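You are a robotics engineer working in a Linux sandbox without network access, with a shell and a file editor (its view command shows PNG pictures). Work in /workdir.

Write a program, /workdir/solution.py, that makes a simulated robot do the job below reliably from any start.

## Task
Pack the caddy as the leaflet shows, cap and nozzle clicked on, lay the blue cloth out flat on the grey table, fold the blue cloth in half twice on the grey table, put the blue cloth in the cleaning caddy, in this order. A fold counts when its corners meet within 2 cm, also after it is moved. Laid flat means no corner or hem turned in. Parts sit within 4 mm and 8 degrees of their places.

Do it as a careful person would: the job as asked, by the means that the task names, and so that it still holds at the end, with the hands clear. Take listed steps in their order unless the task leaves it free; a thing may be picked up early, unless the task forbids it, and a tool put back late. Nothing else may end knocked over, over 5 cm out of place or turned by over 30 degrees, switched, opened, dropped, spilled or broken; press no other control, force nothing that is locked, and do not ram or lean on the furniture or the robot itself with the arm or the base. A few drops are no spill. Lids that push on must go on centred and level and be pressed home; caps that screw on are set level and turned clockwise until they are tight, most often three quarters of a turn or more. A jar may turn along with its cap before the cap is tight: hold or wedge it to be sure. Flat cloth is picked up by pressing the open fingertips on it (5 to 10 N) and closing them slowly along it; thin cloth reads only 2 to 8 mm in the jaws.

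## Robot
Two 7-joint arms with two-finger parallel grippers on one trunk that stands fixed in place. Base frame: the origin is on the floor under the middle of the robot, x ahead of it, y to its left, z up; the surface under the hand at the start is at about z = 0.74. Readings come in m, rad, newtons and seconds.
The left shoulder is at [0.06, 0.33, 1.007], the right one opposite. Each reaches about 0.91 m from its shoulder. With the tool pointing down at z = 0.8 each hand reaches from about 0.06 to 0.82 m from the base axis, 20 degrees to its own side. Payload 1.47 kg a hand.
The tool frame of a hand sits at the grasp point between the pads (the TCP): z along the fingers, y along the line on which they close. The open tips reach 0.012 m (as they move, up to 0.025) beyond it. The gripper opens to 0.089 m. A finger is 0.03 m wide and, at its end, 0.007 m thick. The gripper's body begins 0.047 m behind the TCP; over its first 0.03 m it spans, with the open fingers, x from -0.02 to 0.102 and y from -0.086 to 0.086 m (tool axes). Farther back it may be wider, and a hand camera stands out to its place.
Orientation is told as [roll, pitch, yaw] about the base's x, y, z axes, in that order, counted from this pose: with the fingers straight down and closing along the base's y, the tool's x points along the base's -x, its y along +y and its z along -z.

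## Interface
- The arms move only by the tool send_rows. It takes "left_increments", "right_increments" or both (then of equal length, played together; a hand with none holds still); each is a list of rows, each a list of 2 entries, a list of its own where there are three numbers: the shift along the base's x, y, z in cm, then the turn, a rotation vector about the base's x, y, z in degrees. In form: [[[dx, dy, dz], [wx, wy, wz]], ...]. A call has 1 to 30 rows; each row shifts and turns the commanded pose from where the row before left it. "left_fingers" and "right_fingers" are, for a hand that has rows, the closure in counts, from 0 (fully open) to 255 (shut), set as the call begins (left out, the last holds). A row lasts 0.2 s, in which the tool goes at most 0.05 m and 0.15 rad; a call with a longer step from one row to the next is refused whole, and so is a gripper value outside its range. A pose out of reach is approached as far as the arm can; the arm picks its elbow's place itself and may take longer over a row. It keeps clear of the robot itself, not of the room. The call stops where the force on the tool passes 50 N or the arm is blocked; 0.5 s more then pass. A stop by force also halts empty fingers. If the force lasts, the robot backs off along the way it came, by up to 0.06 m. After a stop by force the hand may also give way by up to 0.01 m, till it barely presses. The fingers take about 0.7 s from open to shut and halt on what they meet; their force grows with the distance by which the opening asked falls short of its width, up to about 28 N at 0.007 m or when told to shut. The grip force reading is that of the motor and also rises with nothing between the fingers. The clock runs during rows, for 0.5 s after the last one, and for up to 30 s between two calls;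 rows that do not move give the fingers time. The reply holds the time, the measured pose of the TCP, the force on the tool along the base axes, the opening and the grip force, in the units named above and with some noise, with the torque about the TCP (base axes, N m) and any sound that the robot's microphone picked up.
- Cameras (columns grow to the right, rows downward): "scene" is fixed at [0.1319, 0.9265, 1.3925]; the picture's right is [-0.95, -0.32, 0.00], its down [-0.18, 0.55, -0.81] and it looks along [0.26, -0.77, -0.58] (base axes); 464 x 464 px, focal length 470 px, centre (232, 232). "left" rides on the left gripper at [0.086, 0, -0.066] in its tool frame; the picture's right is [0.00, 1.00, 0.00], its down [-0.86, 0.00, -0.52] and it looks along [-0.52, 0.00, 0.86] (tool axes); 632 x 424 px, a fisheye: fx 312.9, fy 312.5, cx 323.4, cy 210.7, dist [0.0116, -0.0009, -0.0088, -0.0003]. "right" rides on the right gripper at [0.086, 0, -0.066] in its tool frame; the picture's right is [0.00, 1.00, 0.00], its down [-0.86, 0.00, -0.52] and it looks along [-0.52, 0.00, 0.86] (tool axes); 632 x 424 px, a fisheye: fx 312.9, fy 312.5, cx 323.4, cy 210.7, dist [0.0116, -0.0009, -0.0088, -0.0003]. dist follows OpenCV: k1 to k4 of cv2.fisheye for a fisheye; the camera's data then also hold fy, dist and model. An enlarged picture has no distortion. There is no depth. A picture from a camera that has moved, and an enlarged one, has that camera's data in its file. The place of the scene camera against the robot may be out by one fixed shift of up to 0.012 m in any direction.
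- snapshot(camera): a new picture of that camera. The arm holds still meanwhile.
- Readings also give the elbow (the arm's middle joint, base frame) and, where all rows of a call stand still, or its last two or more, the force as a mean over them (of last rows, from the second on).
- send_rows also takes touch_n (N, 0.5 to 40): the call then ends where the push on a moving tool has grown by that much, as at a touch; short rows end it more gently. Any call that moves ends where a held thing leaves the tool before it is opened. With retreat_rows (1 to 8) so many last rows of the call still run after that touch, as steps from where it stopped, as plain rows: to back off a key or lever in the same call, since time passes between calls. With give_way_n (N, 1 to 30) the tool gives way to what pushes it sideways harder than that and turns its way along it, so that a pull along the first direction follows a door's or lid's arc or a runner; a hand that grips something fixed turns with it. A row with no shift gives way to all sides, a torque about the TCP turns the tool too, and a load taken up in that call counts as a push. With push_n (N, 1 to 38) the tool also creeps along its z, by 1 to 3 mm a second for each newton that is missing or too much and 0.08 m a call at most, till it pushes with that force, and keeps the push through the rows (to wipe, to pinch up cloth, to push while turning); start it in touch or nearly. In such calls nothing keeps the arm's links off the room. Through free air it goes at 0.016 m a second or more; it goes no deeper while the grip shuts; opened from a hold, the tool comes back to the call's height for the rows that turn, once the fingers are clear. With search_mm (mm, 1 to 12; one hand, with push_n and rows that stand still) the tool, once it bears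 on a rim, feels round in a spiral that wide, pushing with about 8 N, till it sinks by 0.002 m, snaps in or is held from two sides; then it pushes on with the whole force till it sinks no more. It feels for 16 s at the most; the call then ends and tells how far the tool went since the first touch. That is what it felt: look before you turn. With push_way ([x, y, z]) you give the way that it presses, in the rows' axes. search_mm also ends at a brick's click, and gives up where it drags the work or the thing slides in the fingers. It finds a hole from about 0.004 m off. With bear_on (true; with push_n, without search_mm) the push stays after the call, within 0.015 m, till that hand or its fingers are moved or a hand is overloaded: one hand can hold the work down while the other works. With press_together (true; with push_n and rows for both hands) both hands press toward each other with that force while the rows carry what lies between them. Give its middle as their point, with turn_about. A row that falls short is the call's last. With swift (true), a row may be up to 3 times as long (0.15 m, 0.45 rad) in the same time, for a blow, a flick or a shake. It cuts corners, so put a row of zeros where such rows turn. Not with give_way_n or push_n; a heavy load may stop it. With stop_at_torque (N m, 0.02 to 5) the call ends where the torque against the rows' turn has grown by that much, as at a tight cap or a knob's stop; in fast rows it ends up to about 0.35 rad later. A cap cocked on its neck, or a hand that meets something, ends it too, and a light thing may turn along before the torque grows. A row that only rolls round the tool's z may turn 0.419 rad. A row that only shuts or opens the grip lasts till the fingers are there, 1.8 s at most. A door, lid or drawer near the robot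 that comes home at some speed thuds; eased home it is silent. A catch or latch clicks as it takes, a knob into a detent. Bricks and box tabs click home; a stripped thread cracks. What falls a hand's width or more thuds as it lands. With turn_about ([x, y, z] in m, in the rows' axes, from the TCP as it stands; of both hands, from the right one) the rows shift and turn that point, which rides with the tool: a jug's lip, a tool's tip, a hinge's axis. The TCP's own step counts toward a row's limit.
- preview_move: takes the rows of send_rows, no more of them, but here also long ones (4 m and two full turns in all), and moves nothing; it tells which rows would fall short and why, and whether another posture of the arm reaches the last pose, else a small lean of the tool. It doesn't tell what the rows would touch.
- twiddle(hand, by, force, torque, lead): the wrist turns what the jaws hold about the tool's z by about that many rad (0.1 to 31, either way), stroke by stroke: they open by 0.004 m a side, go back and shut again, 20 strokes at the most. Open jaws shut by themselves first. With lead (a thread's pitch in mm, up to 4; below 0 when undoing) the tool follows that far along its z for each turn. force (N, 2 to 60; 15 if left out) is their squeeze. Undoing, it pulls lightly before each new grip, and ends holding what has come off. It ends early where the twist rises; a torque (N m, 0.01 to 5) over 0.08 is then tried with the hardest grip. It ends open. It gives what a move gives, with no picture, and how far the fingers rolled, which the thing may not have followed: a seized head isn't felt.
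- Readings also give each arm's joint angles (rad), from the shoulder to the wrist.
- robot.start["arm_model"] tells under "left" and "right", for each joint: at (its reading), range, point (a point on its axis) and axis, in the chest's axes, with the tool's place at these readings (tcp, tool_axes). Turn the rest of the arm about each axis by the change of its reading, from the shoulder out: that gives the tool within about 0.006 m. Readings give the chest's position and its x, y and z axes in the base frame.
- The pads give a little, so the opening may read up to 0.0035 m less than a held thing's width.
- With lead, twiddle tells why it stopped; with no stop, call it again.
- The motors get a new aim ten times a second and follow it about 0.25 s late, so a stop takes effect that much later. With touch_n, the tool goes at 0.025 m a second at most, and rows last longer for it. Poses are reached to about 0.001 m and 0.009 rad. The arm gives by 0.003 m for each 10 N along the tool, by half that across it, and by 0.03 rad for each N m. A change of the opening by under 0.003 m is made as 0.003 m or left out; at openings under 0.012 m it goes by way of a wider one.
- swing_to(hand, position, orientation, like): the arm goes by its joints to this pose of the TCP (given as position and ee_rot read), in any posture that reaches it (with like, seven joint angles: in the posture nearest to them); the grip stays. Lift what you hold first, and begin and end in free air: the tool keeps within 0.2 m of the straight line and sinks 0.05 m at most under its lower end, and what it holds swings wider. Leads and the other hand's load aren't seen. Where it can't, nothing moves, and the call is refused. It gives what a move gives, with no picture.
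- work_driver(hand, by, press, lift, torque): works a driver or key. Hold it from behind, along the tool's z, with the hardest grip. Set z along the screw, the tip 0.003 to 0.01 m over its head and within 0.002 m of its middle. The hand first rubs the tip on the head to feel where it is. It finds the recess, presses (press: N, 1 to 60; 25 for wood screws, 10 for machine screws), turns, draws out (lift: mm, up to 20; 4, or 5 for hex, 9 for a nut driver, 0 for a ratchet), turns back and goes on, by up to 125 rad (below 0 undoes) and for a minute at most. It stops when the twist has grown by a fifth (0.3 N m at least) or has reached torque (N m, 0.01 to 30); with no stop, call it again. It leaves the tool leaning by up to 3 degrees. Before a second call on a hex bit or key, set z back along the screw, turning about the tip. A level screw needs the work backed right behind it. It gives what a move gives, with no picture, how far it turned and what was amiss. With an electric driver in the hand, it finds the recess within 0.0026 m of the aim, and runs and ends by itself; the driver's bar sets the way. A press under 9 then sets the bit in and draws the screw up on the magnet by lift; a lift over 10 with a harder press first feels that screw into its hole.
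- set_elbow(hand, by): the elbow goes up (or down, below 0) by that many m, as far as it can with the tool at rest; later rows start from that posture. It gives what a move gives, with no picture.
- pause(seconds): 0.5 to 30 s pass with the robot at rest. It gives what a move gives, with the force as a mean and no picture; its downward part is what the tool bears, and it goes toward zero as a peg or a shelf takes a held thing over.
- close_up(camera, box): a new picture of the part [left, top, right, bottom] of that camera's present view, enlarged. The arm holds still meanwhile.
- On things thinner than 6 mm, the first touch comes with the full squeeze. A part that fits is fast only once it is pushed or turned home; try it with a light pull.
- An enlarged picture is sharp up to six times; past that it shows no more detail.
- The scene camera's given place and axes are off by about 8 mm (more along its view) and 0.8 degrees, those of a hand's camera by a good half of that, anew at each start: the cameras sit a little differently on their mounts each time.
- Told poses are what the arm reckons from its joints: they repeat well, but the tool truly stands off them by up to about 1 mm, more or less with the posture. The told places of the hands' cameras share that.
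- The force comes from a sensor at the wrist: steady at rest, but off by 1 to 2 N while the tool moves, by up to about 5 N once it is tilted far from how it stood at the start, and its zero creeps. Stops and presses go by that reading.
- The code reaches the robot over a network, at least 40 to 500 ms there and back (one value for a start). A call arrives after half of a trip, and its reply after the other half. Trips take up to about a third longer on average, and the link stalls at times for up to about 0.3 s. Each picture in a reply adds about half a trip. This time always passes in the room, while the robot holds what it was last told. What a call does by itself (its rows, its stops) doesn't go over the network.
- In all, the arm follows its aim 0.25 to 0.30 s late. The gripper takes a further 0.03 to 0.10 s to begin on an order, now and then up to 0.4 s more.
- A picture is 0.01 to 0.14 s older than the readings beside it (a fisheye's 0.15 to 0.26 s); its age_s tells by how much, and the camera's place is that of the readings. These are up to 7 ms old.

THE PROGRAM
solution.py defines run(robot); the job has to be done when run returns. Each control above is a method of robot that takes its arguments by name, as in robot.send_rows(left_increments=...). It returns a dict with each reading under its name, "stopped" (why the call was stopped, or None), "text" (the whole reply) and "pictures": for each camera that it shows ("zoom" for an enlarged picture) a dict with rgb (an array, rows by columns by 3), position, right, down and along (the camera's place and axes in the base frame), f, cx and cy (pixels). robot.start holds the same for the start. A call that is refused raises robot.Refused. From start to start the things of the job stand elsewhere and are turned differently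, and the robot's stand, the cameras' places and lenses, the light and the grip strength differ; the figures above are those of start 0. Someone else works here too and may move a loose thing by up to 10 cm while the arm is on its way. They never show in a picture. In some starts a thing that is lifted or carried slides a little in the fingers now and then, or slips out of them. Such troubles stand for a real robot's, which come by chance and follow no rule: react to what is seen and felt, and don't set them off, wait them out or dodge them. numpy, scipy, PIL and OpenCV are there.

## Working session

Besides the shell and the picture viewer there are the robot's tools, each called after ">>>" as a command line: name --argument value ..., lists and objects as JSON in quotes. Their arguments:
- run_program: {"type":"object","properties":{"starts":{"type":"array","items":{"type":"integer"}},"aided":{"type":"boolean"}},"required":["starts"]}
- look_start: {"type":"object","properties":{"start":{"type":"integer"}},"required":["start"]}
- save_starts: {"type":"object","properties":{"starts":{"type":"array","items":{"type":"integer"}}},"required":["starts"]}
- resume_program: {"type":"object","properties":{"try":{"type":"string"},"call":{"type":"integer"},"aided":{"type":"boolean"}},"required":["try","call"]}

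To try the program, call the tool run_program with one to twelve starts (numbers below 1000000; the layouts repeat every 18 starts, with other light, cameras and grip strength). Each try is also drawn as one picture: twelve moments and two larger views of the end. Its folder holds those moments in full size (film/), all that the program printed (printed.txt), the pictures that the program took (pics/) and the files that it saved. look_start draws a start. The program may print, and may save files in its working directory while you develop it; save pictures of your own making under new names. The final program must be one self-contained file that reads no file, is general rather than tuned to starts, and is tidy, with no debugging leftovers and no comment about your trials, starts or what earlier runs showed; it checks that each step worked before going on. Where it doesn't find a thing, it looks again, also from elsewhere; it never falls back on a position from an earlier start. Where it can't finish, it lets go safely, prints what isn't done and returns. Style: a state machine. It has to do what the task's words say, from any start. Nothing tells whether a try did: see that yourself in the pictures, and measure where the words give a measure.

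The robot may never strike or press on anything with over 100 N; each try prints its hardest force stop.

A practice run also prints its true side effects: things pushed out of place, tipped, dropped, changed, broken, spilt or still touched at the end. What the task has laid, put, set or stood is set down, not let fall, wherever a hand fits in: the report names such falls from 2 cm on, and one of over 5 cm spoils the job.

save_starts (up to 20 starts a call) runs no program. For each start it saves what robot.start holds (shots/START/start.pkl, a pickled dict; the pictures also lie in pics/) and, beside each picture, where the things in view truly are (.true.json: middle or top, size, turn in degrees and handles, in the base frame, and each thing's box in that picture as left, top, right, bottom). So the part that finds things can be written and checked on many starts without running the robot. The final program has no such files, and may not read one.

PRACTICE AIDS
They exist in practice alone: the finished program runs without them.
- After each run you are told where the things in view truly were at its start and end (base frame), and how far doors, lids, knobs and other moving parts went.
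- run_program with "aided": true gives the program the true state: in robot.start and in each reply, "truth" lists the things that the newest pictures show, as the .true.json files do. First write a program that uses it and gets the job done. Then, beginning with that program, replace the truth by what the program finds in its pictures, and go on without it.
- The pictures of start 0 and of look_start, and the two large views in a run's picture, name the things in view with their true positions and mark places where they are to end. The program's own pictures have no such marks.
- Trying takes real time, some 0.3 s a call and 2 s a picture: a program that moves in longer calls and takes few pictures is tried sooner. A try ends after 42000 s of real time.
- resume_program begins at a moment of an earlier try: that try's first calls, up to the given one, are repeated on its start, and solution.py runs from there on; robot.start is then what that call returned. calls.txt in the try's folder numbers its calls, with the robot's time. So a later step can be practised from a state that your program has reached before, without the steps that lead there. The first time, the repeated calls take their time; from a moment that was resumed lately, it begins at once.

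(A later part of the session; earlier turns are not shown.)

```bash
cd /workdir && sed -n 278,302p src/g_pack.py && cat src/h_fold.py
```

```text
        if self.trip is None:
            return self.make_room if seen.score else self.reach_for_part
        pick = self.trip.pick
        is_before = self.trip.hand == hand and self.body.is_at(hand, stand_off(pick.p, pick.R), pick.R, 0.035)
        ready = seen.score and is_before
        return self.grasp_part if ready else self.reach_for_part

    def viewpoint(self, hand, point):
        """An easy pose from which the hand's camera has that point near the middle of its picture."""
        arm = self.body.arms[hand]
        R = np.array([tool_axes(azimuth, lean) for azimuth in np.arange(12) * np.pi / 6 for lean in (0.15, 0.5)])
        p = at_height(point, max(point[2], TABLE + 0.03)) - 0.12 * R[..., 2]
        q = arm.postures(p, R)
        effort = np.nan_to_num(np.abs(q - self.body.joints(hand)).sum(1))
        best = np.argmax(np.minimum(arm.slack(q), 0.4) - 0.02 * effort)
        return p[best], R[best]

    def make_room(self):
        """Pushes the board a little away from a part that lies too close to it for a finger."""
        placed, board = self.room.parts[self.part], self.room.slabs.get(BOARD)
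        self.attempt(f"get at the {self.part.name}", 3)
        beside = board is not None and (np.abs(board.own(placed.centre)[:2]) < BOARD.outline[2, :2] + 0.05).all()
        if not beside or placed.centre[2] - placed.part.rise(placed.axis) > TABLE + 0.006:
            return self.find_part
        x, y, _ = board.own(placed.centre)


# ---------------------------------------------------------------- folding the cloth

STEPS = ("pack the caddy", "lay the cloth out flat", "fold the cloth once", "fold the cloth twice",
         "put the cloth in the caddy")


class Folder(Packer):
    """The states that lay the cloth flat, fold it twice and put it in the caddy."""

    def __init__(self, robot):
        super().__init__(robot)
        self.hem = self.quad = self.flap = self.open_side = self.overhanging = None
        self.pinches, self.lower_corners, self.misleading = {}, {}, []
        self.cloth_centre, self.skew, self.steps_done = np.array([0.44, 0.0, TABLE]), 0.0, 0

    def after_packing(self):
        self.steps_done = 1
        if self.room.cloth.any():
            self.cloth_centre = GRID[self.room.cloth].mean(0)
        return self.find_corners

    def go(self, routes, step=Body.STEP, gap=None, **options):
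        gaps = None if gap is None else dict.fromkeys(routes, gap)
        return self.body.follow(self.body.through(routes, step), gaps, **options)

    def shift(self, hands, shifts, step=Body.STEP, gap=None, **options):
        """Moves the hands through places that are given from where each of them is."""
        routes = {hand: [(self.body.at(hand) + shift, None) for shift in shifts] for hand in hands}
        return self.go(routes, step, gap, **options)

    def holds_cloth(self, hands):
        return all(0.0008 < self.body.gap(hand) < 0.016 for hand in hands)

    def planner(self):
        return ClothPlanner(self.body, self.room)

    def outline(self, hand, point, radius):
        return Outline(self.cameras.look(hand, point + radius * SPOKES, 0.0))

    def note_cloth(self, outline):
        """Takes the cloth's place from an outline, and tells whether that is where it was expected."""
        before = self.cloth_centre
        if outline.area > 0.005:
            self.cloth_centre = at_height(outline.points.mean(0), TABLE)
            self.room.cloth = paint(np.zeros(GRID.shape[:2], np.float32), outline.points, 1) > 0
        return outline.area > 0.005 and np.linalg.norm(self.cloth_centre - before) < 0.06

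    def look_at_folded(self, radius):
        """The cloth's four sides as seen from straight above; the other hand meanwhile looks where the caddy is."""
        for _ in range(3):
            x, y, _ = self.cloth_centre
            caddy = self.room.slabs[CADDY].centre
            self.travel({"left": overhead(max(x, 0.32), y, 0.99 + radius, 20),
                         "right": overhead(caddy[0], min(caddy[1], y - 0.33))}, gaps=BOTH_OPEN)
            outline = self.outline("left", self.cloth_centre, radius)
            if outline.seen.mean() < 0.9:
                outline = Outline(self.cameras.look("left"))
            if self.note_cloth(outline):
                break
        self.see_slab(CADDY, self.cameras.look("right"))
        return outline.quad

    def hover(self, poses, gap=FULL_GAP):
        """Takes the hands over those poses; if the arms get in each other's way, the farther hand goes first."""
        goals = {hand: (at_height(p, 0.86), R) for hand, (p, R) in poses.items()}
        return (self.travel(goals, gaps=dict.fromkeys(goals, gap))
                or all(self.travel({hand: goals[hand]}) for hand in sorted(goals, key=lambda hand: -goals[hand][0][0])))

    def see_pinch(self, hand, pinch, within):
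        return self.outline(hand, pinch.point, within + 0.045).pinch_near(pinch, within)

    def still_there(self, hand, corner):
        """Whether a close look shows a corner of the folded cloth where it was."""
        points = self.outline(hand, corner.point, 0.07).points
        return np.linalg.norm(points[(points @ corner.outward).argmax()] - corner.point) < 0.025

    def trust(self, pinch):
        """A place's score, less for each time that a try near it came to nothing."""
        return pinch.score - 0.5 * sum(np.linalg.norm(pinch.point - point) < 0.015 for point in self.misleading)

    def find_corners(self):
        """Looks at the crumpled cloth from both sides, and picks two places on one hem to lift it by."""
        self.attempt("find two corners of the cloth", 12)
        x, y, _ = self.cloth_centre
        x = max(min(x, GRID[self.room.cloth, 0].min(initial=1) + 0.12), 0.34)
        self.room.cloth_top, self.steps_done = TABLE + 0.075, 1
        self.travel({hand: overhead(x, y + 0.15 * side, 1.14, 22) for hand, side in SIDE.items()}, gaps=BOTH_OPEN)
        wide = {hand: self.cameras.look(hand) for hand in HANDS}
        self.see_slab(CADDY, wide["right"])
        self.see_slab(BOARD, wide["left"])
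        whole = max((Outline(view) for view in wide.values()), key=lambda outline: outline.area)
        if not self.note_cloth(whole):
            return self.find_corners if whole.area > 0.005 else self.find_cloth
        planner = self.planner()
        cramped = planner.flat_place(1)[1] < 0.006
        if cramped and BOARD in self.room.slabs and not self.attempts["make room for the cloth"]:
            return self.widen_gap
        outlines = {hand: Outline(self.cameras.look(hand, whole.points[::10], 0.02)) for hand in HANDS}
        return self.choose_hem(planner, outlines)

    def whole_hems(self, outlines):
        """Pairs of corners, with how likely each is the two ends of a hem that runs counter-clockwise (1)
        or clockwise (-1) from the right hand's to the left hand's."""
        outline = outlines["left"]
        for left, right, way in product(*(outlines[hand].corners[:5] for hand in HANDS), (1, -1)):
            start, apart = outline.index_of(right.point), np.linalg.norm(left.point - right.point)
            length = way * (outline.index_of(left.point) - start) % len(outline.points)
            if 250 < length < 400 and 0.15 < apart < CLOTH_SIDE + 0.02 and left.point[1] > right.point[1] - 0.08:
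                pinches = {"left": left.pinch(left.edges[int(way < 0)]),
                           "right": right.pinch(right.edges[int(way > 0)])}
                trusts, straight = [self.trust(pinch) for pinch in pinches.values()], apart > max(0.32, length / 1100)
                wheeled = abs(unit(left.point - right.point)[0])
                merit = (min(trusts) + 0.3 * sum(trusts) + (0.6 - 0.6 * wheeled if straight else -0.3 - 0.6 * (way < 0))
                         - 50 * max(outline.hollow(start, way * length) - 0.012, 0) - 0.02 * max(length - 365, 0))
                yield merit, way, pinches, 0.135

    def part_hems(self, outlines):
        """Corners, each with a place some way along a hem that leads off from it, and how likely that hem is free."""
        for (hand, outline), way in product(outlines.items(), (1, -1)):
            spin = -SIDE[hand] * way
            for corner, length in product(outline.corners[:3], range(150, 300, 10)):
                start = outline.index_of(corner.point)
                held, short = corner.pinch(corner.edges[int(spin > 0)]), outline.hem_at(start + spin * length, spin)
                if short and (held.point - short.point)[1] * SIDE[hand] > -0.05:
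                    merit = (self.trust(held) + self.trust(short) + length / 400 + 0.3 - 0.4 * (way < 0)
                             - 40 * max(outline.hollow(start, spin * length) - 0.005, 0))
                    yield 0.2 * merit, way, {hand: held, other(hand): short}, max(0.0004 * length, 0.08)

    def choose_hem(self, planner, outlines):
        """Takes the likeliest hem that the hands can get at and lift, and finds where it is to be laid;
        the cloth is first drawn clear where the only good ones lie too close to something."""
        places, crowded = {}, None
        hems = sorted([*self.whole_hems(outlines), *self.part_hems(outlines)], key=lambda hem: -hem[0])
        for merit, way, pinches, half in hems[:80]:
            if crowded and merit < 0.9:
                break
            short_hand = next((hand for hand in HANDS if not pinches[hand].at_corner), None)
            if way not in places:
                places[way], _ = planner.flat_place(way)
            self.hem, self.pinches = replace(places[way], half=half, short_hand=short_hand), pinches
            poses, _ = holding_poses(pinches)
            routes = {hand: [pinches[hand].pose()] + route for hand, route in hoisting(poses, self.hem).items()}
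            if hands_apart(poses) > 0.025 and planner.ease([routes], 0.04, 0.11)[0] > 0.02:
                return self.take_hem
            free = {hand: pinch for hand, pinch in pinches.items() if planner.free_run(*pinch.pose(), np.zeros((1, 3)))}
            if len(free) == 1 and merit > 0.33 and not crowded and self.attempts["draw the cloth clear"] < 3:
                crowded = self.hem, free
        if crowded is None:
            return self.find_corners
        self.hem, self.pinches = crowded
        return self.draw_clear

    def draw_clear(self):
        """Presses the fingertips on the place that is free, and draws the cloth towards that hand's side."""
        self.attempt("draw the cloth clear", 3)
        (hand, pinch), = self.pinches.items()
        p, R = pinch.pose(0.02, -0.008)
        towards = unit(SIDE[hand] * self.hem.line + 2 * (self.hem.middle - self.cloth_centre))
        shifts = np.linspace(0, 0.085, 18)[:, None] * towards
        way = shifts[max(self.planner().free_run(p, R, shifts) - 1, 0)]
        if self.hover({hand: (p, R)}, 0.02) and self.see_pinch(hand, pinch, 0.025):
            self.go({hand: [(p + z * UP, R) for z in (0.06, 0.03, 0.008)]}, 0.02)
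            self.go({hand: [(p, R)] * 3}, push_n=5)
            self.shift([hand], [way], 0.008, push_n=5)
            self.shift([hand], [0.02 * UP, 0.08 * UP], 0.02)
            self.cloth_centre = self.cloth_centre + way / 2
        return self.find_corners

    def find_cloth(self):
        x, y = LOOKOUTS[self.attempt("find the cloth", 6) % len(LOOKOUTS)]
        self.note_cloth(Outline(self.look_down_on(x, y)))
        return self.find_corners

    def widen_gap(self):
        """Pushes the end of the board that is in the cloth's way a little aside."""
        self.attempt("make room for the cloth", 1)
        board = self.room.slabs[BOARD]
        side = np.sign(board.own(self.room.slabs[CADDY].centre)[0])
        self.push_board(side, {along: 5 * board.place([0, along, 0])[1] for along in (-0.11, -0.08, 0.08, 0.11)}, 0.06)
        return self.find_corners

    def pinch_hem(self, pinches):
        """Pinches those places after a close look, and tells whether all are then held; if not, none is."""
        todo = {hand: pinch for hand, pinch in pinches.items() if not self.holds_cloth([hand])}
        for gap, outside, within in ((0.04, 0.005, 0.025), (0.05, 0.01, 0.04)):
            if not self.hover({hand: pinch.pose() for hand, pinch in todo.items()}, gap):
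                break
            seen = {hand: self.see_pinch(hand, pinch, within) for hand, pinch in todo.items()}
            if None in seen.values():
                self.misleading += [todo[hand].point for hand in todo if seen[hand] is None]
                break
            poses = {hand: pinch.pose(gap, outside) for hand, pinch in seen.items()}
            self.go({hand: [(p + z * UP, R) for z in (0.06, 0.03, 0.008)] for hand, (p, R) in poses.items()}, 0.02)
            self.go({hand: [pose] * 3 for hand, pose in poses.items()}, push_n=7)
            self.shift(seen, [0.0005 * UP] * 2, gap=0)
            todo = {hand: seen[hand] for hand in seen if not self.holds_cloth([hand])}
            if not todo:
                return True
            self.shift(todo, [0.02 * UP, 0.06 * UP], 0.02)
        self.misleading += [pinch.point for pinch in todo.values()]
        for hand in set(pinches) - set(todo):
            self.body.move(hand, at_height(self.body.at(hand), 0.803), step=0.02)
            self.let_cloth_go([hand], pinches[hand].out)
        return False

    def let_cloth_go(self, hands, out):
        """Opens while moving outward, so that the pinched pleat unrolls."""
        self.shift(hands, [0.05 * out, 0.05 * out + 0.03 * UP], 0.025, 0.05)

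    def take_hem(self):
        poses, first = holding_poses(self.pinches)
        if first is not None:
            if not self.pinch_hem({first: self.pinches[first]}):
                return self.find_corners
            self.shift([first], [poses[first][0] - self.pinches[first].pose()[0]], 0.02)
        return self.hang_cloth if self.pinch_hem(self.pinches) else self.find_corners

    def hang_cloth(self):
        """Lifts the cloth till it hangs free, and stretches the hem between the hands; one that is held short of
        a corner is to be laid that much less to that side."""
        tries = self.attempt("lay the cloth flat", 7)
        self.go(hoisting({hand: self.body.pose(hand) for hand in HANDS}, self.hem))
        self.go(replace(self.hem, half=0.175).routes(LAYING[:1]), touch_n=2)
        self.hem.half = np.linalg.norm(self.body.at("left") - self.body.at("right")) / 2 - 0.002
        aside = SIDE.get(self.hem.short_hand, 0) * (self.hem.half - Hem.half)
        self.hem.middle = self.hem.middle + aside * self.hem.line
        return self.brush_out if tries > 2 and tries % 2 else self.draw_out

    def brush_out(self):
        """Drags the lower hem over the table on its other face, which opens a corner that stays turned under."""
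        self.go(self.hem.routes(BRUSHING[:1] * 4), 0.035)
        self.go(self.hem.routes(BRUSHING[1:] + LAYING[:1] * 4), 0.03)
        return self.draw_out

    def draw_out(self):
        """Draws the hanging cloth out over the table, and lets its hem go."""
< truncated lines 264-271 >
...y the cloth flat"]):
            return self.find_corners
        self.room.cloth_top, self.steps_done = TABLE + 0.03, 2
        return self.first_fold

    def first_fold(self):
        """Lifts the cloth by a hem, and turns it so that the hands can later take an end of the strip side by side."""
        self.attempt("fold the cloth", 5)
        planner = self.planner()
        self.hem = planner.strip_place()
        out = planner.side_to_lift(self.quad, self.hem)
        self.skew = self.quad.skew(out)
        if not self.pinch_hem(self.quad.pinches(out)):
            return self.check_flat
        self.hem.half = np.linalg.norm(self.body.at("left") - self.body.at("right")) / 2
        self.go(peeling({hand: self.body.pose(hand) for hand in HANDS}, self.quad.centre, self.hem), 0.035)
        return self.lay_half

    def lay_half(self):
        """Drags the lower hem over the table till its corners trail, lays half of the cloth down and looks where they
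        lie; it is lifted again if one of them is turned in."""
        hem, tries = self.hem, self.attempt("lay half of the cloth down", 15)
        self.body.still(HANDS, 2)
        self.go(hem.routes(HALVING[1:]), 0.03)
        if not self.holds_cloth(HANDS):
            return self.put_cloth_down
        self.lower_corners, whole = {}, True
        for hand, side in SIDE.items():
            expected = Corner(hem.middle + side * CLOTH_SIDE / 2 * hem.line, np.array([-hem.out, -side * hem.line]))
            outline = self.outline(hand, expected.point, 0.09)
            seen = outline.square_corner(expected, 0.05)
            self.lower_corners[hand] = (seen or expected).point
            whole &= seen is not None and outline.distance_to(seen.point) < 0.013
        if whole or tries % 3 == 0:
            return self.close_first_fold
        self.go(hem.routes([(-0.1, 0.95), (0.0, 1.1), HALVING[0]]), 0.035)
        return self.lay_half

    def put_cloth_down(self):
        """Lets a cloth that one hand has lost down on the table, to be laid out anew."""
        self.go({hand: [(at_height(self.body.at(hand), 0.815), None)] for hand in HANDS}, 0.03)
        self.let_cloth_go(HANDS, self.hem.out)
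        self.cloth_centre = self.hem.middle
        return self.find_corners

    def close_first_fold(self):
        """Brings the held corners down on the lower ones, sharing the cloth's skew out along and across."""
        targets = [self.lower_corners[hand] + self.skew / 2 * (side * self.hem.out + self.hem.line)
                   - side * INSET * self.hem.line for hand, side in SIDE.items()]
        line = unit(at_height(targets[0] - targets[1], 0))
        self.hem = Hem(np.mean(targets, axis=0), line, np.cross(UP, line), self.hem.half)
        self.go(self.hem.routes([(-0.057, 0.825), (-0.045, 0.81)]), 0.02)
        self.let_cloth_go(HANDS, self.hem.out)
        self.cloth_centre, self.open_side = self.hem.middle - CLOTH_SIDE / 4 * self.hem.out, self.hem.out
        return self.check_first_fold

    def check_first_fold(self):
        self.quad = self.look_at_folded(0.22)
        if self.quad is None or not self.quad.measures(CLOTH_SIDE + 0.004, CLOTH_SIDE / 2, 0.022):
            return self.find_corners
        self.steps_done, self.open_side = 3, self.quad.normal(self.open_side)
        return self.second_fold

    def second_fold(self):
        """Ploughs up both layers at the far end, with the outer fingers on the table."""
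        self.attempt("fold the cloth again", 6)
        end, gap = self.quad.normal(np.cross(UP, self.open_side)), 0.048
        corner, across = self.quad.corner(self.open_side + 2 * end), np.cross(end, UP)
        lean = turn(np.radians(4) * np.cross(UP, end))
        tips = {hand: (at_height(place + 0.005 * end, TABLE + 0.0003), lean @ tool_axes(azimuth_of(camera)))
                for hand, (place, camera) in side_by_side(corner.point, end, across).items()}
        poses = {hand: (by_tip(tip, R, gap, end), R) for hand, (tip, R) in tips.items()}
        self.hover({hand: (p + (0.02 if hand == "right" else 0.1) * R[:, 0], R) for hand, (p, R) in poses.items()})
        if not self.still_there("right", corner):
            return self.check_first_fold
        sinking = {hand: [(p + z * UP, R) for z in (0.07, 0.012, 0.003)] for hand, (p, R) in poses.items()}
        self.go(sinking, 0.025, gap)
        if not all(self.body.is_at(hand, p + 0.003 * UP, R, 0.006) for hand, (p, R) in poses.items()):
            self.shift(HANDS, [0.08 * UP])
            return self.check_first_fold
        self.go({hand: [(p - 0.001 * UP, R)] * 3 for hand, (p, R) in poses.items()}, push_n=5)
        for share in (2 / 3, 1 / 3):
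            self.shift(HANDS, [-gap / 6 * end], gap=share * gap, push_n=5)
        self.shift(HANDS, [-0.005 * end + 0.001 * UP] * 2, gap=0)
        if not self.holds_cloth(HANDS):
            self.shift(HANDS, [np.zeros(3), 0.02 * end + 0.01 * UP, 0.02 * end + 0.06 * UP], 0.02, 0.03)
            return self.check_first_fold
        self.flap = (corner, end)
        return self.close_second_fold

    def close_second_fold(self):
        """Turns the end over, looks whether the strip has slid meanwhile, and wipes the held hems on to the near ones.
        The flap draws in sideways as it unrolls, so it is carried a little towards the open side."""
        corner, end = self.flap
        across, target = np.cross(end, UP), self.quad.corner(self.open_side - 2 * end)
        goal = target.point + 0.045 * end + ((self.body.at("right") - corner.point) @ across + 0.004) * across
        way = at_height(goal - self.body.at("right"), 0)
        arc = ((0.02, 0.02), (0.2, 0.09), (0.5, 0.12), (0.8, 0.075))
        self.shift(HANDS, [share * way + z * UP for share, z in arc], 0.025)
        seen = self.outline("right", target.point, 0.08).square_corner(target, 0.03) or target
        way = at_height(goal + (seen.point - target.point) @ end * end, 0.781) - self.body.at("right")
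        self.shift(HANDS, [way + 0.012 * end + 0.015 * UP, way], 0.02)
        self.shift(HANDS, [-0.065 * end, -0.07 * end + 0.03 * UP], 0.02, 0.03)
        poses = {hand: self.body.pose(hand) for hand in HANDS}
        self.go({hand: [(p + 0.06 * R[:, 0] + 0.07 * UP, R)] for hand, (p, R) in poses.items()})
        self.cloth_centre = target.point + CLOTH_SIDE / 4 * (end - across)
        return self.check_second_fold

    def check_second_fold(self):
        self.quad = self.look_at_folded(0.15)
        if self.quad is None or not self.quad.measures(CLOTH_SIDE / 2 + 0.003, CLOTH_SIDE / 2 + 0.003, 0.025):
            return self.find_corners
        self.steps_done, self.open_side = 4, self.quad.normal(self.open_side)
        return self.push_to_edge

    def open_corner(self):
        """The corner of the twice folded cloth at which its own four corners lie."""
        return self.quad.corner(self.open_side + np.cross(self.open_side, UP))

    def push_to_edge(self):
        """The right hand's lower pad waits below the table's edge, and the left hand's open fingers push the folded
        cloth by its far side till its open corner stands out over that pad."""
        self.attempt("bring the cloth to the table's edge", 6)
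        corner, forward = self.open_corner().point, self.quad.normal(np.cross(self.open_side, UP))
        back = np.mean([self.quad.corner(side * self.open_side - forward).point for side in (1, -1)], axis=0)
        touch = at_height(back - 0.011 * forward, TABLE + tip_length(FULL_GAP) + 0.0015)
        R = tool_axes(azimuth_of(-forward))

        def short_of_edge(point, x=NEAR_EDGE - OVERHANG):
            return max((x - point[0]) / forward[0], 0) * forward

        def waiting(y, z=TABLE - 0.0195):
            return under_edge(NEAR_EDGE - 0.006, y + 0.011, z)

        beside = (corner + short_of_edge(corner))[1] - 0.04
        if not self.travel({"left": (at_height(touch - 0.016 * forward, 0.86), R), "right": waiting(beside, 0.82)},
                           gaps={"left": FULL_GAP, "right": 0.08}):
            return self.check_second_fold
        if not self.still_there("left", self.quad.corner(self.open_side - forward)):
            return self.check_second_fold
        sinking = [under_edge(NEAR_EDGE - 0.009, beside, TABLE + z) for z in (0.015, -0.005)] + [waiting(beside)] * 2
        self.go({"left": [(touch - 0.016 * forward + z * UP, R) for z in (0.02, 0.002, 0, 0)], "right": sinking}, 0.02)
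        push = short_of_edge(corner, NEAR_EDGE + 0.005)
        for _ in range(4):
            touch, corner = touch + push, corner + push
            step = 0.012 if push[0] < -0.03 else 0.005
            self.go({"right": [waiting((corner + short_of_edge(corner))[1])], "left": [(touch, R)]}, step)
            self.cloth_centre = corner + CLOTH_SIDE / 4 * (-forward - self.open_side)
            corner = self.see_overhang(corner)
            if corner is None:
                break
            push = short_of_edge(corner)
            if push[0] > -0.002:
                self.overhanging = corner
                return self.take_folded
        return self.leave_edge

    def see_overhang(self, expected):
        """The open corner as the right hand sees it from the side: how near the layers reach, and how far to the right.
        Only what is close to the cloth's bulk counts, since the table's narrow rim may look blue too."""
        view = self.cameras.look("right", expected, 0.05)
        blue = np.uint8(view.coloured("blue"))
        blue, bulk = (cv2.morphologyEx(blue, cv2.MORPH_OPEN, np.ones((width, width))) for width in (3, 13))
        points = view.on_level(np.argwhere(blue & cv2.dilate(bulk, np.ones((41, 41))))[:, ::-1], CLOTH_LEVEL)
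        points = points[np.linalg.norm(points - expected, axis=1) < 0.05]
        if len(points) < 100:
            return None
        x = points[:, 0].min()
        return np.array([x, points[points[:, 0] < x + 0.02, 1].min(), CLOTH_LEVEL])

    def leave_edge(self):
        """Takes the hands up from the table's edge and apart, to look at the folded cloth anew."""
        left, right = (self.body.at(hand) for hand in HANDS)
        self.go({"left": [(left + [0.004, 0, 0.004], None), (at_height(left, 0.87), None),
                          (at_height(left + [0, 0.1, 0], 0.95), None)],
                 "right": [(right + [-0.004, 0, 0.004], None), (at_height(right - [0.004, 0, 0], 0.87), None),
                           (at_height(right + [0.1, -0.08, 0], 0.95), tool_axes(-np.pi / 2))]}, 0.025)
        return self.check_second_fold

    def take_folded(self):
        """Raises the pad under the open corner, slides it in while the left hand holds against, and takes the four
        layers by their faces; then lifts a little and looks whether one of them has stayed behind."""
        tries, corner = self.attempt("pick up the folded cloth", 4), self.overhanging
        y, inside = corner[1] + 0.011, (NEAR_EDGE + 0.007, corner[1] + 0.011, TABLE + 0.005, 38)
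        rising = [(NEAR_EDGE - 0.006, y, TABLE + z, lean) for z, lean in ((-0.019, 30), (-0.004, 33), (0.004, 38))]
        self.go({"right": [under_edge(*station) for station in rising + [inside]]}, 0.005)
        if not self.body.is_at("right", *under_edge(*inside), 0.004):
            return self.leave_edge
        for gap in (0.055, 0.035, 0.018, 0.0):
            self.go({"right": [under_edge(*inside, max(gap, 0.006))]}, gap=gap)
        self.shift(["left"], [[0.012, 0, 0], [0.012, 0, 0.1]], 0.025)
        p, R = self.body.pose("right")
        self.go({"right": [(p + [0.004, 0, 0.02], R), (p + [0.035, 0.012, 0.07], R)]}, 0.015)
        patch = corner + box_points((0.008, 0.022), (0.006, 0.018), (0, 0), 0.003)
        view = self.cameras.look("right", corner, 0.06)
        left_behind = tries <= 2 and np.nanmean(view.sample(view.coloured("blue"), patch)) > 0.5
        if self.holds_cloth(["right"]) and not left_behind:
            return self.hoist_folded
        self.go({"right": [(p + [0.012, 0, 0.02], R), (p + [0.008, 0, 0.003], R)]}, 0.015)
        self.shift(["right"], [np.zeros(3), [-0.03, 0, 0.012], [-0.04, 0, 0.08]], 0.015, 0.04)
        return self.leave_edge

    def hoist_folded(self):
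        """Lifts the cloth till it hangs by that corner."""
        p, R = self.body.pose("right")
        self.travel({"left": overhead(*LOOKOUTS[0])})
        hanging = p + [0.085, 0, 0.23]
        self.go({"right": [(p + [0.035, 0, 0.06], R), (hanging, tool_axes(-np.pi / 2)),
                           (at_height(hanging, STOWING[0][1]), None)]}, 0.03)
        return self.stow_folded

    def stow_folded(self):
        """Carries the cloth to the caddy, looks whether that is still in its place, and draws it into the tray."""
        self.attempt("find the caddy's tray", 6)
        (route, way), before = self.planner().stowing(), self.room.slabs[CADDY].place(CADDY.outline)
        self.body.follow({"right": self.body.rows_along("right", self.body.way_round("right", *route[0]), 0.035)})
        self.body.still(["right"], 2)
        if not self.holds_cloth(["right"]):
            return self.find_corners
        view = self.cameras.look("right")
        self.confirm_slab(CADDY, view, view.coloured("blue")) or self.see_slab(CADDY, view)
        if np.abs(self.room.slabs[CADDY].place(CADDY.outline) - before).max() > 0.012:
            return self.stow_folded
        self.go({"right": route}, 0.025)
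        if not self.body.is_at("right", *route[-1], 0.015):
            raise GiveUp("the hand doesn't get down into the caddy's tray")
        self.shift(["right"], [0.012 * way + 0.004 * UP, 0.03 * way + 0.03 * UP, 0.03 * way + 0.08 * UP], 0.015, 0.035)
        return self.check_stowed

    def check_stowed(self):
        """Looks whether the cloth lies within the tray and still has its folded size."""
        caddy = self.room.slabs[CADDY]
        tray = caddy.place(CADDY.pockets[0].mean(0))
        self.travel({"right": overhead(*tray[:2], 1.1, 20)}, gaps={"right": FULL_GAP})
        outline = Outline(self.cameras.look("right", tray + 0.17 * SPOKES, 0.0), HOLE_FLOOR + 0.008)
        own = caddy.own(outline.points[::10])
        beyond = np.abs(own - CADDY.pockets[0].mean(0)) - np.ptp(CADDY.pockets[0], axis=0) / 2
        if outline.area < 0.7 * (CLOTH_SIDE / 2) ** 2 or beyond[:, :2].max() > 0.015:
            raise GiveUp("the cloth doesn't lie within the caddy's tray")
        self.steps_done = 5
        return self.finish

    def finish(self):
        for hand in HANDS:
            self.park(hand)

    def let_everything_go(self):
        """Lowers what the hands hold till it rests on something, opens them and takes them clear."""
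        for hand in (hand for hand in HANDS if 0.0008 < self.body.gap(hand) < 0.055 and self.body.grips(hand)):
            self.body.move(hand, at_height(self.body.at(hand), LOW), step=0.01, touch_n=3)
            self.let_go(hand, FULL_GAP)
        self.finish()
```

```bash
cd /workdir && cat src/a_base.py && cat src/e_plan.py
```

```text
"""Packs the cleaning caddy, lays the blue cloth out flat, folds it twice and puts it in the caddy.

The job is a state machine: each state is a method of Packer or Folder that acts, checks the outcome with the hands'
cameras or by feel, and returns the next state. Lengths are in metres and angles in radians unless told otherwise;
a pose is a pair (p, R) of the TCP's place and the tool's axes in the base frame.
"""
from collections import Counter
from dataclasses import dataclass, replace
from functools import cached_property
from itertools import product

import cv2
import numpy as np
from scipy.ndimage import gaussian_filter1d, maximum_filter1d
from scipy.spatial.transform import Rotation

HANDS = ("left", "right")
SIDE = {"left": 1, "right": -1}
UP = np.array([0.0, 0.0, 1.0])
TOOL_DOWN = np.diag([-1.0, 1.0, -1.0])
FULL_GAP = 0.0887
BOTH_OPEN = dict.fromkeys(HANDS, FULL_GAP)
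TABLE, BOARD_TOP, CADDY_TOP, HOLE_FLOOR = 0.74, 0.758, 0.769, 0.745
NEAR_EDGE, FAR_EDGE = 0.2, 0.78


# ---------------------------------------------------------------- geometry

def unit(v):
    v = np.asarray(v, float)
    return v / np.maximum(np.linalg.norm(v, axis=-1, keepdims=True), 1e-12)


def turn(rotvec):
    return cv2.Rodrigues(np.asarray(rotvec, float))[0]


def rotvec(matrix):
    return Rotation.from_matrix(matrix).as_rotvec()


def angle(a, b):
    return float(np.arccos(np.clip(unit(a) @ unit(b), -1.0, 1.0)))


def heading(azimuth):
    return np.array([np.cos(azimuth), np.sin(azimuth), 0.0])


def azimuth_of(v):
    return float(np.arctan2(v[1], v[0]))


def at_height(point, z):
    return np.array([point[0], point[1], z])


def tool_axes(camera_side, lean=0.0):
    """Fingers down with the camera towards that azimuth; a positive lean lifts the camera."""
    x = heading(camera_side)
    return np.column_stack([x, np.cross(-UP, x), -UP]) @ turn([0.0, lean, 0.0])


def tip_length(gap):
    """How far the fingertips reach beyond the TCP at that opening."""
    return float(np.sqrt(0.055 ** 2 - (gap / 2 - 0.008) ** 2) - 0.0289)


def other(hand):
    return "left" if hand == "right" else "right"


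# ---------------------------------------------------------------- the arms

class Arm:
    """Kinematics of one arm, from the model that the robot hands out; it works on many poses at once."""

    def __init__(self, start, hand):
        model = start["arm_model"][hand]
        chest, axes = np.array(start["chest position"]), np.array(start["chest axes"])
        self.zero = np.array(model["at"])
        self.points = np.array(model["point"]) @ axes + chest
        self.axes = unit(np.array(model["axis"]) @ axes)
        self.skews = np.cross(np.eye(3), self.axes[:, None])
        self.tcp = np.array(model["tcp"]) @ axes + chest
        self.tool = Rotation.from_matrix((np.array(model["tool_axes"]) @ axes).T).as_matrix()
        self.shoulder = self.points[0]
        self.low, self.high = np.array(model["range"]).T
        self.low[[3, 5]], self.high[5] = (0.7, -1.2), 2.7

    def forward(self, q):
        R, t = np.tile(np.eye(3), (len(q), 1, 1)), np.zeros((len(q), 3))
        points, axes = np.empty((2, len(q), 7, 3))
        for i, skew in enumerate(self.skews):
            points[:, i], axes[:, i] = R @ self.points[i] + t, R @ self.axes[i]
            by = (q[:, i] - self.zero[i])[:, None, None]
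            R = R @ (np.eye(3) + np.sin(by) * skew + (1 - np.cos(by)) * skew @ skew)
            t = points[:, i] - R @ self.points[i]
        return R @ self.tcp + t, R @ self.tool, points, axes

    def postures(self, p, R):
        """Joint angles for poses, with the elbow up and the wrist bent down; not a number where out of reach."""
        away = p - 0.25 * R[..., 2] - self.shoulder
        q = np.tile([0.0, 0.0, 0.0, 1.9, 0.0, 1.24, 0.0], (len(p), 1))
        q[:, 0] = np.arctan2(away[:, 1], away[:, 0])
        _, tool, _, axes = self.forward(q)
        across = unit(R[..., 1] - R[:, 2:, 1] * (R[..., 2] - UP) / np.minimum(R[:, 2:, 2] - 1, -0.1))
        q[:, 6] = np.arctan2((np.cross(tool[..., 1], across) * axes[:, 6]).sum(1), (tool[..., 1] * across).sum(1))
        todo = np.flatnonzero(np.linalg.norm(away, axis=1) < 0.73)
        solved = np.zeros(len(p), bool)
        for _ in range(20):
            if not len(todo):
                break
            tcp, tool, points, axes = self.forward(q[todo])
            error = np.c_[p[todo] - tcp, 0.25 * rotvec(R[todo] @ tool.transpose(0, 2, 1)), -0.05 * q[todo, 2]]
            J = np.dstack([np.cross(axes, tcp[:, None] - points), 0.25 * axes, 0 * axes[..., :1]])
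            J[:, 2, 6] = 0.05
            step = np.linalg.solve(J @ J.transpose(0, 2, 1) + 2e-4 * np.eye(7), J @ error[..., None])[..., 0]
            q[todo] += step * np.minimum(1.0, 0.6 / (np.abs(step).max(1, keepdims=True) + 1e-9))
            q[:, :6] = np.clip(q[:, :6], self.low[:6], self.high[:6])
            solved[todo] = np.abs(error[:, :6]).max(1) < 5e-4
            todo = todo[~solved[todo]]
        q[:, 6] = (q[:, 6] + np.pi) % (2 * np.pi) - np.pi
        return np.where(solved[:, None], q, np.nan)

    def posture(self, p, R):
        return self.postures(np.array([p], float), np.array([R]))[0]

    def track(self, q, path):
        """The postures that the arm passes through on rows, where it always moves its joints as little as it can."""
        postures = [q]
        for (p, R), share in product(path, (0.5, 1.0)):
            tcp, tool, points, axes = (a[0] for a in self.forward(postures[-1][None]))
            J = np.c_[np.cross(axes, tcp - points), axes]
            error = share * np.r_[p - tcp, rotvec(R @ tool.T)]
            postures.append(postures[-1] + J @ np.linalg.solve(J.T @ J + 1e-4 * np.eye(6), error))
        return np.array(postures)

    def elbow(self, q):
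        return self.forward(q[None])[2][0, 3]

    def spine(self, q):
        """Points along the arm from the shoulder to the hand."""
        joints = self.forward(np.nan_to_num(q))[2]
        links = [np.linspace(joints[:, a], joints[:, b], 6, axis=1) for a, b in ((0, 3), (3, 5), (5, 6))]
        return np.concatenate(links, 1)

    def slack(self, q):
        """Room left in the tightest joint, in rad; below zero where the pose can't be held."""
        return np.nan_to_num(np.minimum(q - self.low, self.high - q).min(-1), nan=-1.0)


class Body:
    """Moves the two arms and keeps the newest readings."""

    STEP, TURN = 0.048, 0.145

    def __init__(self, robot):
        self.robot = robot
        self.reading = robot.start
        self.arms = {hand: Arm(robot.start, hand) for hand in HANDS}

    def call(self, name, **arguments):
        reply = getattr(self.robot, name)(**arguments)
        if "left_position" in reply:
            self.reading = reply
        return reply

    def pose(self, hand):
        R = Rotation.from_euler("xyz", self.reading[hand + "_ee_rot"]).as_matrix() @ TOOL_DOWN
        return np.array(self.reading[hand + "_position"]), R

    def at(self, hand):
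        return np.array(self.reading[hand + "_position"])

    def joints(self, hand):
        return np.array(self.reading[hand + "_joint angles"])

    def gap(self, hand):
        return self.reading[hand + "_finger_gap"]

    def grips(self, hand):
        return self.reading[hand + "_grip_force"] > 12

    def force(self, hand):
        return np.array(self.reading[hand + "_force"])

    def has_bumped(self, hand):
        """Whether the last move ended against something in the room."""
        stopped = self.reading["stopped"] or ""
        return np.linalg.norm(self.force(hand)) > 12 or "force" in stopped or "outside" in stopped

    def follow(self, paths, gaps=None, **options):
        """Plays lists of poses, a row each; gaps sets the jaws' openings as it begins."""
        count = max(len(path) for path in paths.values())
        rows = {}
        for hand, path in paths.items():
            poses = [self.pose(hand)] + list(path) + [path[-1]] * (count - len(path))
            rows[hand] = [[(100 * (b[0] - a[0])).tolist(), np.degrees(rotvec(b[1] @ a[1].T)).tolist()]
                          for a, b in zip(poses, poses[1:])]
        for first in range(0, count, 30):
            arguments = {hand + "_increments": rows[hand][first:first + 30] for hand in rows}
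            for hand, gap in (gaps or {}).items():
                arguments[hand + "_fingers"] = int(np.clip(round(255 * (1 - gap / FULL_GAP)), 0, 255))
            reply = self.call("send_rows", **arguments, **options)
            if reply["stopped"]:
                break
        return reply

    def line(self, start, end, count):
        swing = rotvec(end[1] @ start[1].T)
        return [(start[0] + s * (end[0] - start[0]), turn(s * swing) @ start[1])
                for s in np.arange(1, count + 1) / count]

    def rows_needed(self, start, end, step):
        return max(1, int(np.ceil(max(np.linalg.norm(end[0] - start[0]) / step,
                                      np.linalg.norm(rotvec(end[1] @ start[1].T)) / self.TURN))))

    def through(self, routes, step=STEP):
        """Rows along straight legs through the given poses, the hands keeping pace leg by leg."""
        paths = {hand: [] for hand in routes}
        last = {hand: self.pose(hand) for hand in routes}
        for leg in range(max(len(route) for route in routes.values())):
            ends = {hand: route[min(leg, len(route) - 1)] for hand, route in routes.items()}
            ends = {hand: (np.asarray(p, float), last[hand][1] if R is None else R) for hand, (p, R) in ends.items()}
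            count = max(self.rows_needed(last[hand], ends[hand], step) for hand in routes)
            for hand in routes:
                paths[hand] += self.line(last[hand], ends[hand], count)
            last = ends
        return paths

    def rows_along(self, hand, poses, step=STEP):
        """Rows at an even pace along a chain of poses, keeping its sharp corners."""
        poses = [self.pose(hand)] + poses
        path, kept = [], poses[0]
        for pose, after in zip(poses[1:], poses[2:] + [None]):
            straight = after is not None and angle(pose[0] - kept[0], after[0] - pose[0]) < 0.5
            passed_by = straight and self.rows_needed(kept, after, step) == 1
            if not passed_by and not np.allclose(pose[0], kept[0], atol=1e-6):
                path, kept = path + self.line(kept, pose, self.rows_needed(kept, pose, step)), pose
        return path

    def move(self, hand, p, R=None, gap=None, step=STEP, **options):
        return self.follow(self.through({hand: [(p, R)]}, step), None if gap is None else {hand: gap}, **options)

    def still(self, hands, rows, gaps=None, **options):
        return self.follow({hand: [self.pose(hand)] * rows for hand in hands}, gaps, **options)

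    def way_round(self, hand, p, R, pieces=10):
        """Poses on the way to a pose that keep the joints off their stops."""
        arm, now = self.arms[hand], self.joints(hand)
        goal = arm.posture(p, R)
        if np.isnan(goal[0]):
            return self.line(self.pose(hand), (p, R), pieces)
        shares = np.arange(pieces + 1)[:, None] / pieces
        places, turns, _, _ = arm.forward(now + shares * (goal - now))
        places[:, 2] = self.at(hand)[2] + shares[:, 0] * (p[2] - self.at(hand)[2])
        return list(zip(places[1:-1], turns[1:-1])) + [(p, R)]

    def keeps_posture(self, hand, path):
        """Whether those rows leave the elbow up and the joints off their stops."""
        arm = self.arms[hand]
        passed, usual = arm.track(self.joints(hand), path), arm.posture(*path[-1])
        return np.isnan(usual[0]) or (np.abs(passed[4:, [0, 6]]).max(initial=0) < arm.high[0] - 0.02
                                      and arm.slack(passed[-1]) > min(0.15, arm.slack(usual) - 0.08)
                                      and arm.elbow(passed[-1])[2] > arm.elbow(usual)[2] - 0.1)

    def swing(self, hand, p, R):
        """Goes by the joints into the usual posture for a pose, and tells whether the robot would."""
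        like, orientation = self.arms[hand].posture(p, R), Rotation.from_matrix(R @ TOOL_DOWN).as_euler("xyz")
        arguments = {"position": np.asarray(p).tolist(), "orientation": orientation.tolist(), "like": like.tolist()}
        try:
            return not np.isnan(like[0]) and not self.call("swing_to", hand=hand, **arguments)["stopped"]
        except self.robot.Refused:
            return False

    def is_at(self, hand, p, R, within=0.003):
        now, turned = self.pose(hand)
        return np.linalg.norm(now - p) < within and np.linalg.norm(rotvec(R @ turned.T)) < 12 * within


# ---------------------------------------------------------------- how to carry a part

STAND_OFF = 0.065
ENTRY = {SPRAY: 0.024, BRUSH: 0.024, BLOWER: 0.024, CAP: 0.024, NOZZLE: 0.01}
BASES = {CAP: (SPRAY, 0.083), NOZZLE: (BLOWER, 0.085)}


class Grip:
    """A way to hold a part: the angle of its top from the back of the hand towards the camera (degrees), the height
    on the part that lies between the pads, how far behind the tips and towards the camera that is (mm), and a cost."""

    def __init__(self, slant, height, depth, shift=0.0, cost=0.0):
        self.slant, self.cost = np.radians(slant), cost
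        self.height, self.depth, self.shift = height / 1000, depth / 1000, shift / 1000

    def width(self, part):
        """The part's greatest width between the pads."""
        beyond = np.linspace(0, part.length, 50) - self.height
        behind = self.depth + beyond * np.cos(self.slant)
        between = (np.abs(self.shift + beyond * np.sin(self.slant)) < 0.015) & (behind > 0) & (behind < 0.038)
        return 2 * max(part.radius_at(self.height + by) for by in beyond[between])

    def poses(self, placed):
        """Tool poses all round the part that hold it so, with the jaws closing nearly level."""
        axis = placed.axis
        first = unit(np.cross(axis, UP if abs(axis[2]) < 0.95 else heading(0)))
        turns = np.arange(24)[:, None] * np.pi / 12
        y = np.cos(turns) * first + np.sin(turns) * np.cross(axis, first)
        x = np.sin(self.slant) * axis + np.cos(self.slant) * np.cross(axis, y)
        R = np.dstack([x, y, np.cross(x, y)])
        R = R[(np.abs(y[:, 2]) < 0.3) & (R[:, 2, 2] < 0.2) & (x[:, 2] > -0.8)]
        return placed.at(self.height) - R @ [self.shift, 0, tip_length(self.width(placed.part)) - self.depth], R


GRIPS = {
    SPRAY: [Grip(0, 66, 11), Grip(40, 60, 15), Grip(70, 52, 11), Grip(90, 50, 15), Grip(-90, 50, 15)],
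    BLOWER: [Grip(0, 50, 12), Grip(40, 50, 15), Grip(65, 50, 16), Grip(82.6, 50, 18), Grip(-82.6, 50, 18)],
    BRUSH: [Grip(38, 54, 12), Grip(50, 58, 14), Grip(65, 58, 14), Grip(72, 60, 4.5, cost=0.5), Grip(88, 60, 8.5),
            Grip(-88, 60, 8.5)],
    CAP: [Grip(0, 19, 11), Grip(35, 20, 7, cost=0.2), Grip(75, 19, 8.5), Grip(90, 17, 12), Grip(-90, 15, 12),
          Grip(160, 12, 9, -5), Grip(-110, 14, 7, -3), Grip(180, 13, 13), Grip(90, 28, 12, cost=0.4),
          Grip(90, 2, 12, cost=0.4), Grip(-90, 28, 12, cost=0.4), Grip(-90, 2, 12, cost=0.4)],
    NOZZLE: [Grip(-45, 13, 4.6, -10.4), Grip(100, 12, 6.5), Grip(-100, 12, 6.5), Grip(0, 12, 8),
             Grip(100, 0, 8.5, cost=0.3), Grip(-100, 0, 8.5, cost=0.3), Grip(-60, 11, 5.9, -11.6, 0.2),
             Grip(100, 32, 3.2, cost=0.6), Grip(-100, 32, 3.2, cost=0.6)]}


@dataclass
class Hold:
    """A hand at a part: its pose, its joints, how wide it can open there, and what speaks against it."""
    p: np.ndarray
    R: np.ndarray
    q: np.ndarray
    opening: float
    cost: float


@dataclass
class Transfer:
    """One trip of a part: to its seat, or to a free spot where the other hand or another grip takes over."""
    hand: str
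    grip: Grip
    pick: Hold
    place: Hold
    target: Placed
    final: bool
    cost: float


def seat_of(part, room):
    """Where the part belongs."""
    if part in BASES:
        base, height = room.parts[BASES[part][0]], BASES[part][1]
        return Placed(part, base.at(height + part.length / 2), base.axis)
    hole = room.slabs[CADDY].place([*HOLES[part][:2], 0])
    return Placed(part, at_height(hole, HOLE_FLOOR + part.length / 2), UP)


def stand_off(p, R, rise=0.0):
    return p - STAND_OFF * R[..., 2] + rise * UP


class Planner:
    """Finds the cheapest chain of one or two trips that brings a part to its seat."""

    def __init__(self, body, room, part, failed=()):
        self.body, self.part, self.failed = body, part, failed
        self.heights = room.heights((part,), max(0.74, room.parts[part].centre[0] + 0.07))
        self.obstacles = Obstacles(self.heights)
        self.at_seat = Obstacles(room.heights(but=(part, BASES[part][0]))) if part in BASES else self.obstacles
        self.seat = seat_of(part, room)
        self.seats = {(hand, grip): self.holds(hand, grip, [self.seat], self.at_seat, ENTRY[part])[0]
                      for hand, grip in product(HANDS, GRIPS[part])}

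    def holds(self, hand, grip, places, obstacles, rise=0.0):
        """For each place of the part, the ways in which that hand can hold it there."""
        poses = [grip.poses(placed) for placed in places]
        owner = np.repeat(np.arange(len(places)), [len(p) for p, _ in poses])
        p, R = (np.concatenate(column) for column in zip(*poses))
        arm, width, found = self.body.arms[hand], grip.width(self.part), [[] for _ in places]
        (fingers, rest), (wide, wide_rest) = (hand_shape(width, width + extra) for extra in (0.009, 0.02))
        wrists, opposite = p - 0.25 * R[..., 2], self.body.arms[other(hand)].shoulder
        keep = ((np.linalg.norm(wrists - arm.shoulder, axis=1) < 0.73) & (np.hypot(*(wrists - opposite).T[:2]) > 0.25)
                & ((wrists[:, 0] > 0.17) | (np.abs(wrists[:, 1]) > 0.5)))
        p, R, owner = p[keep], R[keep], owner[keep]
        short = np.maximum(-obstacles.clearance(p, R, fingers, 0.0025), 0) / np.maximum(-R[:, 2, 2], 0.01)
        p = p - (short + 0.001 * (short > 0))[:, None] * R[..., 2]
        keep = (short < 0.55 * grip.depth - 0.001) & (obstacles.clearance(p, R, rest, 0.008) > 0.004)
        p, R, owner, short = p[keep], R[keep], owner[keep], short[keep]
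        q, back = arm.postures(p, R), stand_off(p, R, rise)
        slack = np.minimum(arm.slack(q), arm.slack(arm.postures(back, R)))
        height = np.minimum(obstacles.arm_clearance(arm, q), obstacles.clearance(p, R, wide_rest, 0.02) + 0.01)
        roomy = (obstacles.clearance(p, R, wide, 0.008) > -0.0005) & (obstacles.clearance(p, R, wide_rest, 0.008) > 0)
        cost = (3 * np.clip(0.3 - slack, 0, 1) + 15 * np.clip(0.04 - height, 0, 0.04) + 0.5 * ~roomy
                + 0.2 * np.arccos(np.clip(-R[:, 2, 2], -1, 1)) + 1.5 * np.abs(R[:, 2, 1])
                + 2.5 * np.clip(0.45 - q[:, 5], 0, 0.4) + 2 * short / grip.depth)
        for other_hand, place, turned in self.failed:
            alike = (np.linalg.norm(p - place, axis=1) < 0.03) & ((R * turned).sum((1, 2)) > 2.8)
            cost += 2.5 * alike * (other_hand == hand)
        for i in np.flatnonzero((slack > 0.03) & (obstacles.arm_clearance(arm, q) > 0)):
            found[owner[i]].append(Hold(p[i], R[i], q[i], width + (0.02 if roomy[i] else 0.009), cost[i]))
        return found

    def trip(self, hand, grip, picks, places, target, extra=0.0):
        now = self.body.joints(hand)
        trips = [Transfer(hand, grip, pick, place, target, target is self.seat, extra + grip.cost + pick.cost
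                          + place.cost + 0.04 * (np.abs(pick.q - now).sum() + np.abs(pick.q - place.q).sum()))
                 for pick, place in product(picks, places)]
        return min(trips, key=lambda trip: trip.cost, default=None)

    def free_spots(self):
        """A few well spread places on the bare table between the arms, with a cost for being hemmed in."""
        x, y = GRID[..., 0], GRID[..., 1]
        room = CELL * cv2.distanceTransform(np.uint8((self.heights < TABLE + 0.002) & (x > NEAR_EDGE)), cv2.DIST_L2, 5)
        merit = np.minimum(room, 0.1) - 0.15 * np.abs(y) - 0.2 * np.clip(x - 0.5, 0, 1)
        merit[(room < self.part.length / 2 + 0.015) | (x < NEAR_EDGE + 0.065) | (np.abs(y) > 0.3)] = -1
        spots = []
        while merit.max() > -1 and len(spots) < 10:
            cell = np.unravel_index(merit.argmax(), merit.shape)
            spots.append((GRID[cell], 6 * max(0.0, 0.09 - room[cell])))
            merit[np.linalg.norm(GRID - GRID[cell], axis=-1) < 0.06] = -1
        return spots

    def stopovers(self):
        """Ways to leave the part on the table, each with the cost of getting it from there to its seat."""
        tilts = [tilt for tilt in self.part.tilts if tilt < 3 and (tilt > 1 or self.part.radius > 0.013)]
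        axes = [np.cos(tilt) * UP + np.sin(tilt) * heading(azimuth)
                for tilt in tilts for azimuth in (np.arange(12) * np.pi / 6 if tilt else (0.0,))]
        pairs = list(product(self.free_spots(), axes))
        places = [Placed(self.part, spot + self.part.rise(axis) * UP, axis) for (spot, _), axis in pairs]
        costs = np.full(len(places), np.inf)
        for (hand, grip), seats in self.seats.items():
            for i, picks in enumerate(self.holds(hand, grip, places, self.obstacles) if seats and places else ()):
                best = [min(holds, key=lambda hold: hold.cost) for holds in (picks, seats) if holds]
                if picks:
                    onward = grip.cost + best[0].cost + best[1].cost + 0.04 * np.abs(best[0].q - best[1].q).sum()
                    costs[i] = min(costs[i], 0.6 + onward + pairs[i][0][1])
        return [(placed, cost) for placed, cost in zip(places, costs) if cost < np.inf]

    def plan(self, placed, patience):
        """The next trip for the part; the less patience is left, the more a stopover counts against it."""
        picks = {key: self.holds(*key, [placed], self.obstacles)[0] for key in self.seats}
        trips = [self.trip(*key, picks[key], self.seats[key], self.seat) for key in self.seats]
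        if min((trip.cost for trip in trips if trip), default=np.inf) > 1.0:
            stopovers = self.stopovers()
            for key in (key for key in self.seats if picks[key] and stopovers):
                holds = self.holds(*key, [target for target, _ in stopovers], self.obstacles)
                trips += [self.trip(*key, picks[key], places, target, cost + 2.0 * (1 - patience))
                          for places, (target, cost) in zip(holds, stopovers)]
        return min((trip for trip in trips if trip), key=lambda trip: trip.cost, default=None)

    def onward(self, trip, to_seat):
        """A new end for a trip whose part is in the hand already."""
        ends = [(self.seat, 0.0 if to_seat else 9.0, self.seats[trip.hand, trip.grip])]
        stopovers = self.stopovers()
        if stopovers:
            holds = self.holds(trip.hand, trip.grip, [target for target, _ in stopovers], self.obstacles)
            ends += [(*stopover, places) for stopover, places in zip(stopovers, holds)]
        here = replace(trip.pick, q=self.body.joints(trip.hand))
        trips = [self.trip(trip.hand, trip.grip, [here], places, target, cost) for target, cost, places in ends]
        return min((trip for trip in trips if trip), key=lambda trip: trip.cost, default=None)
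```

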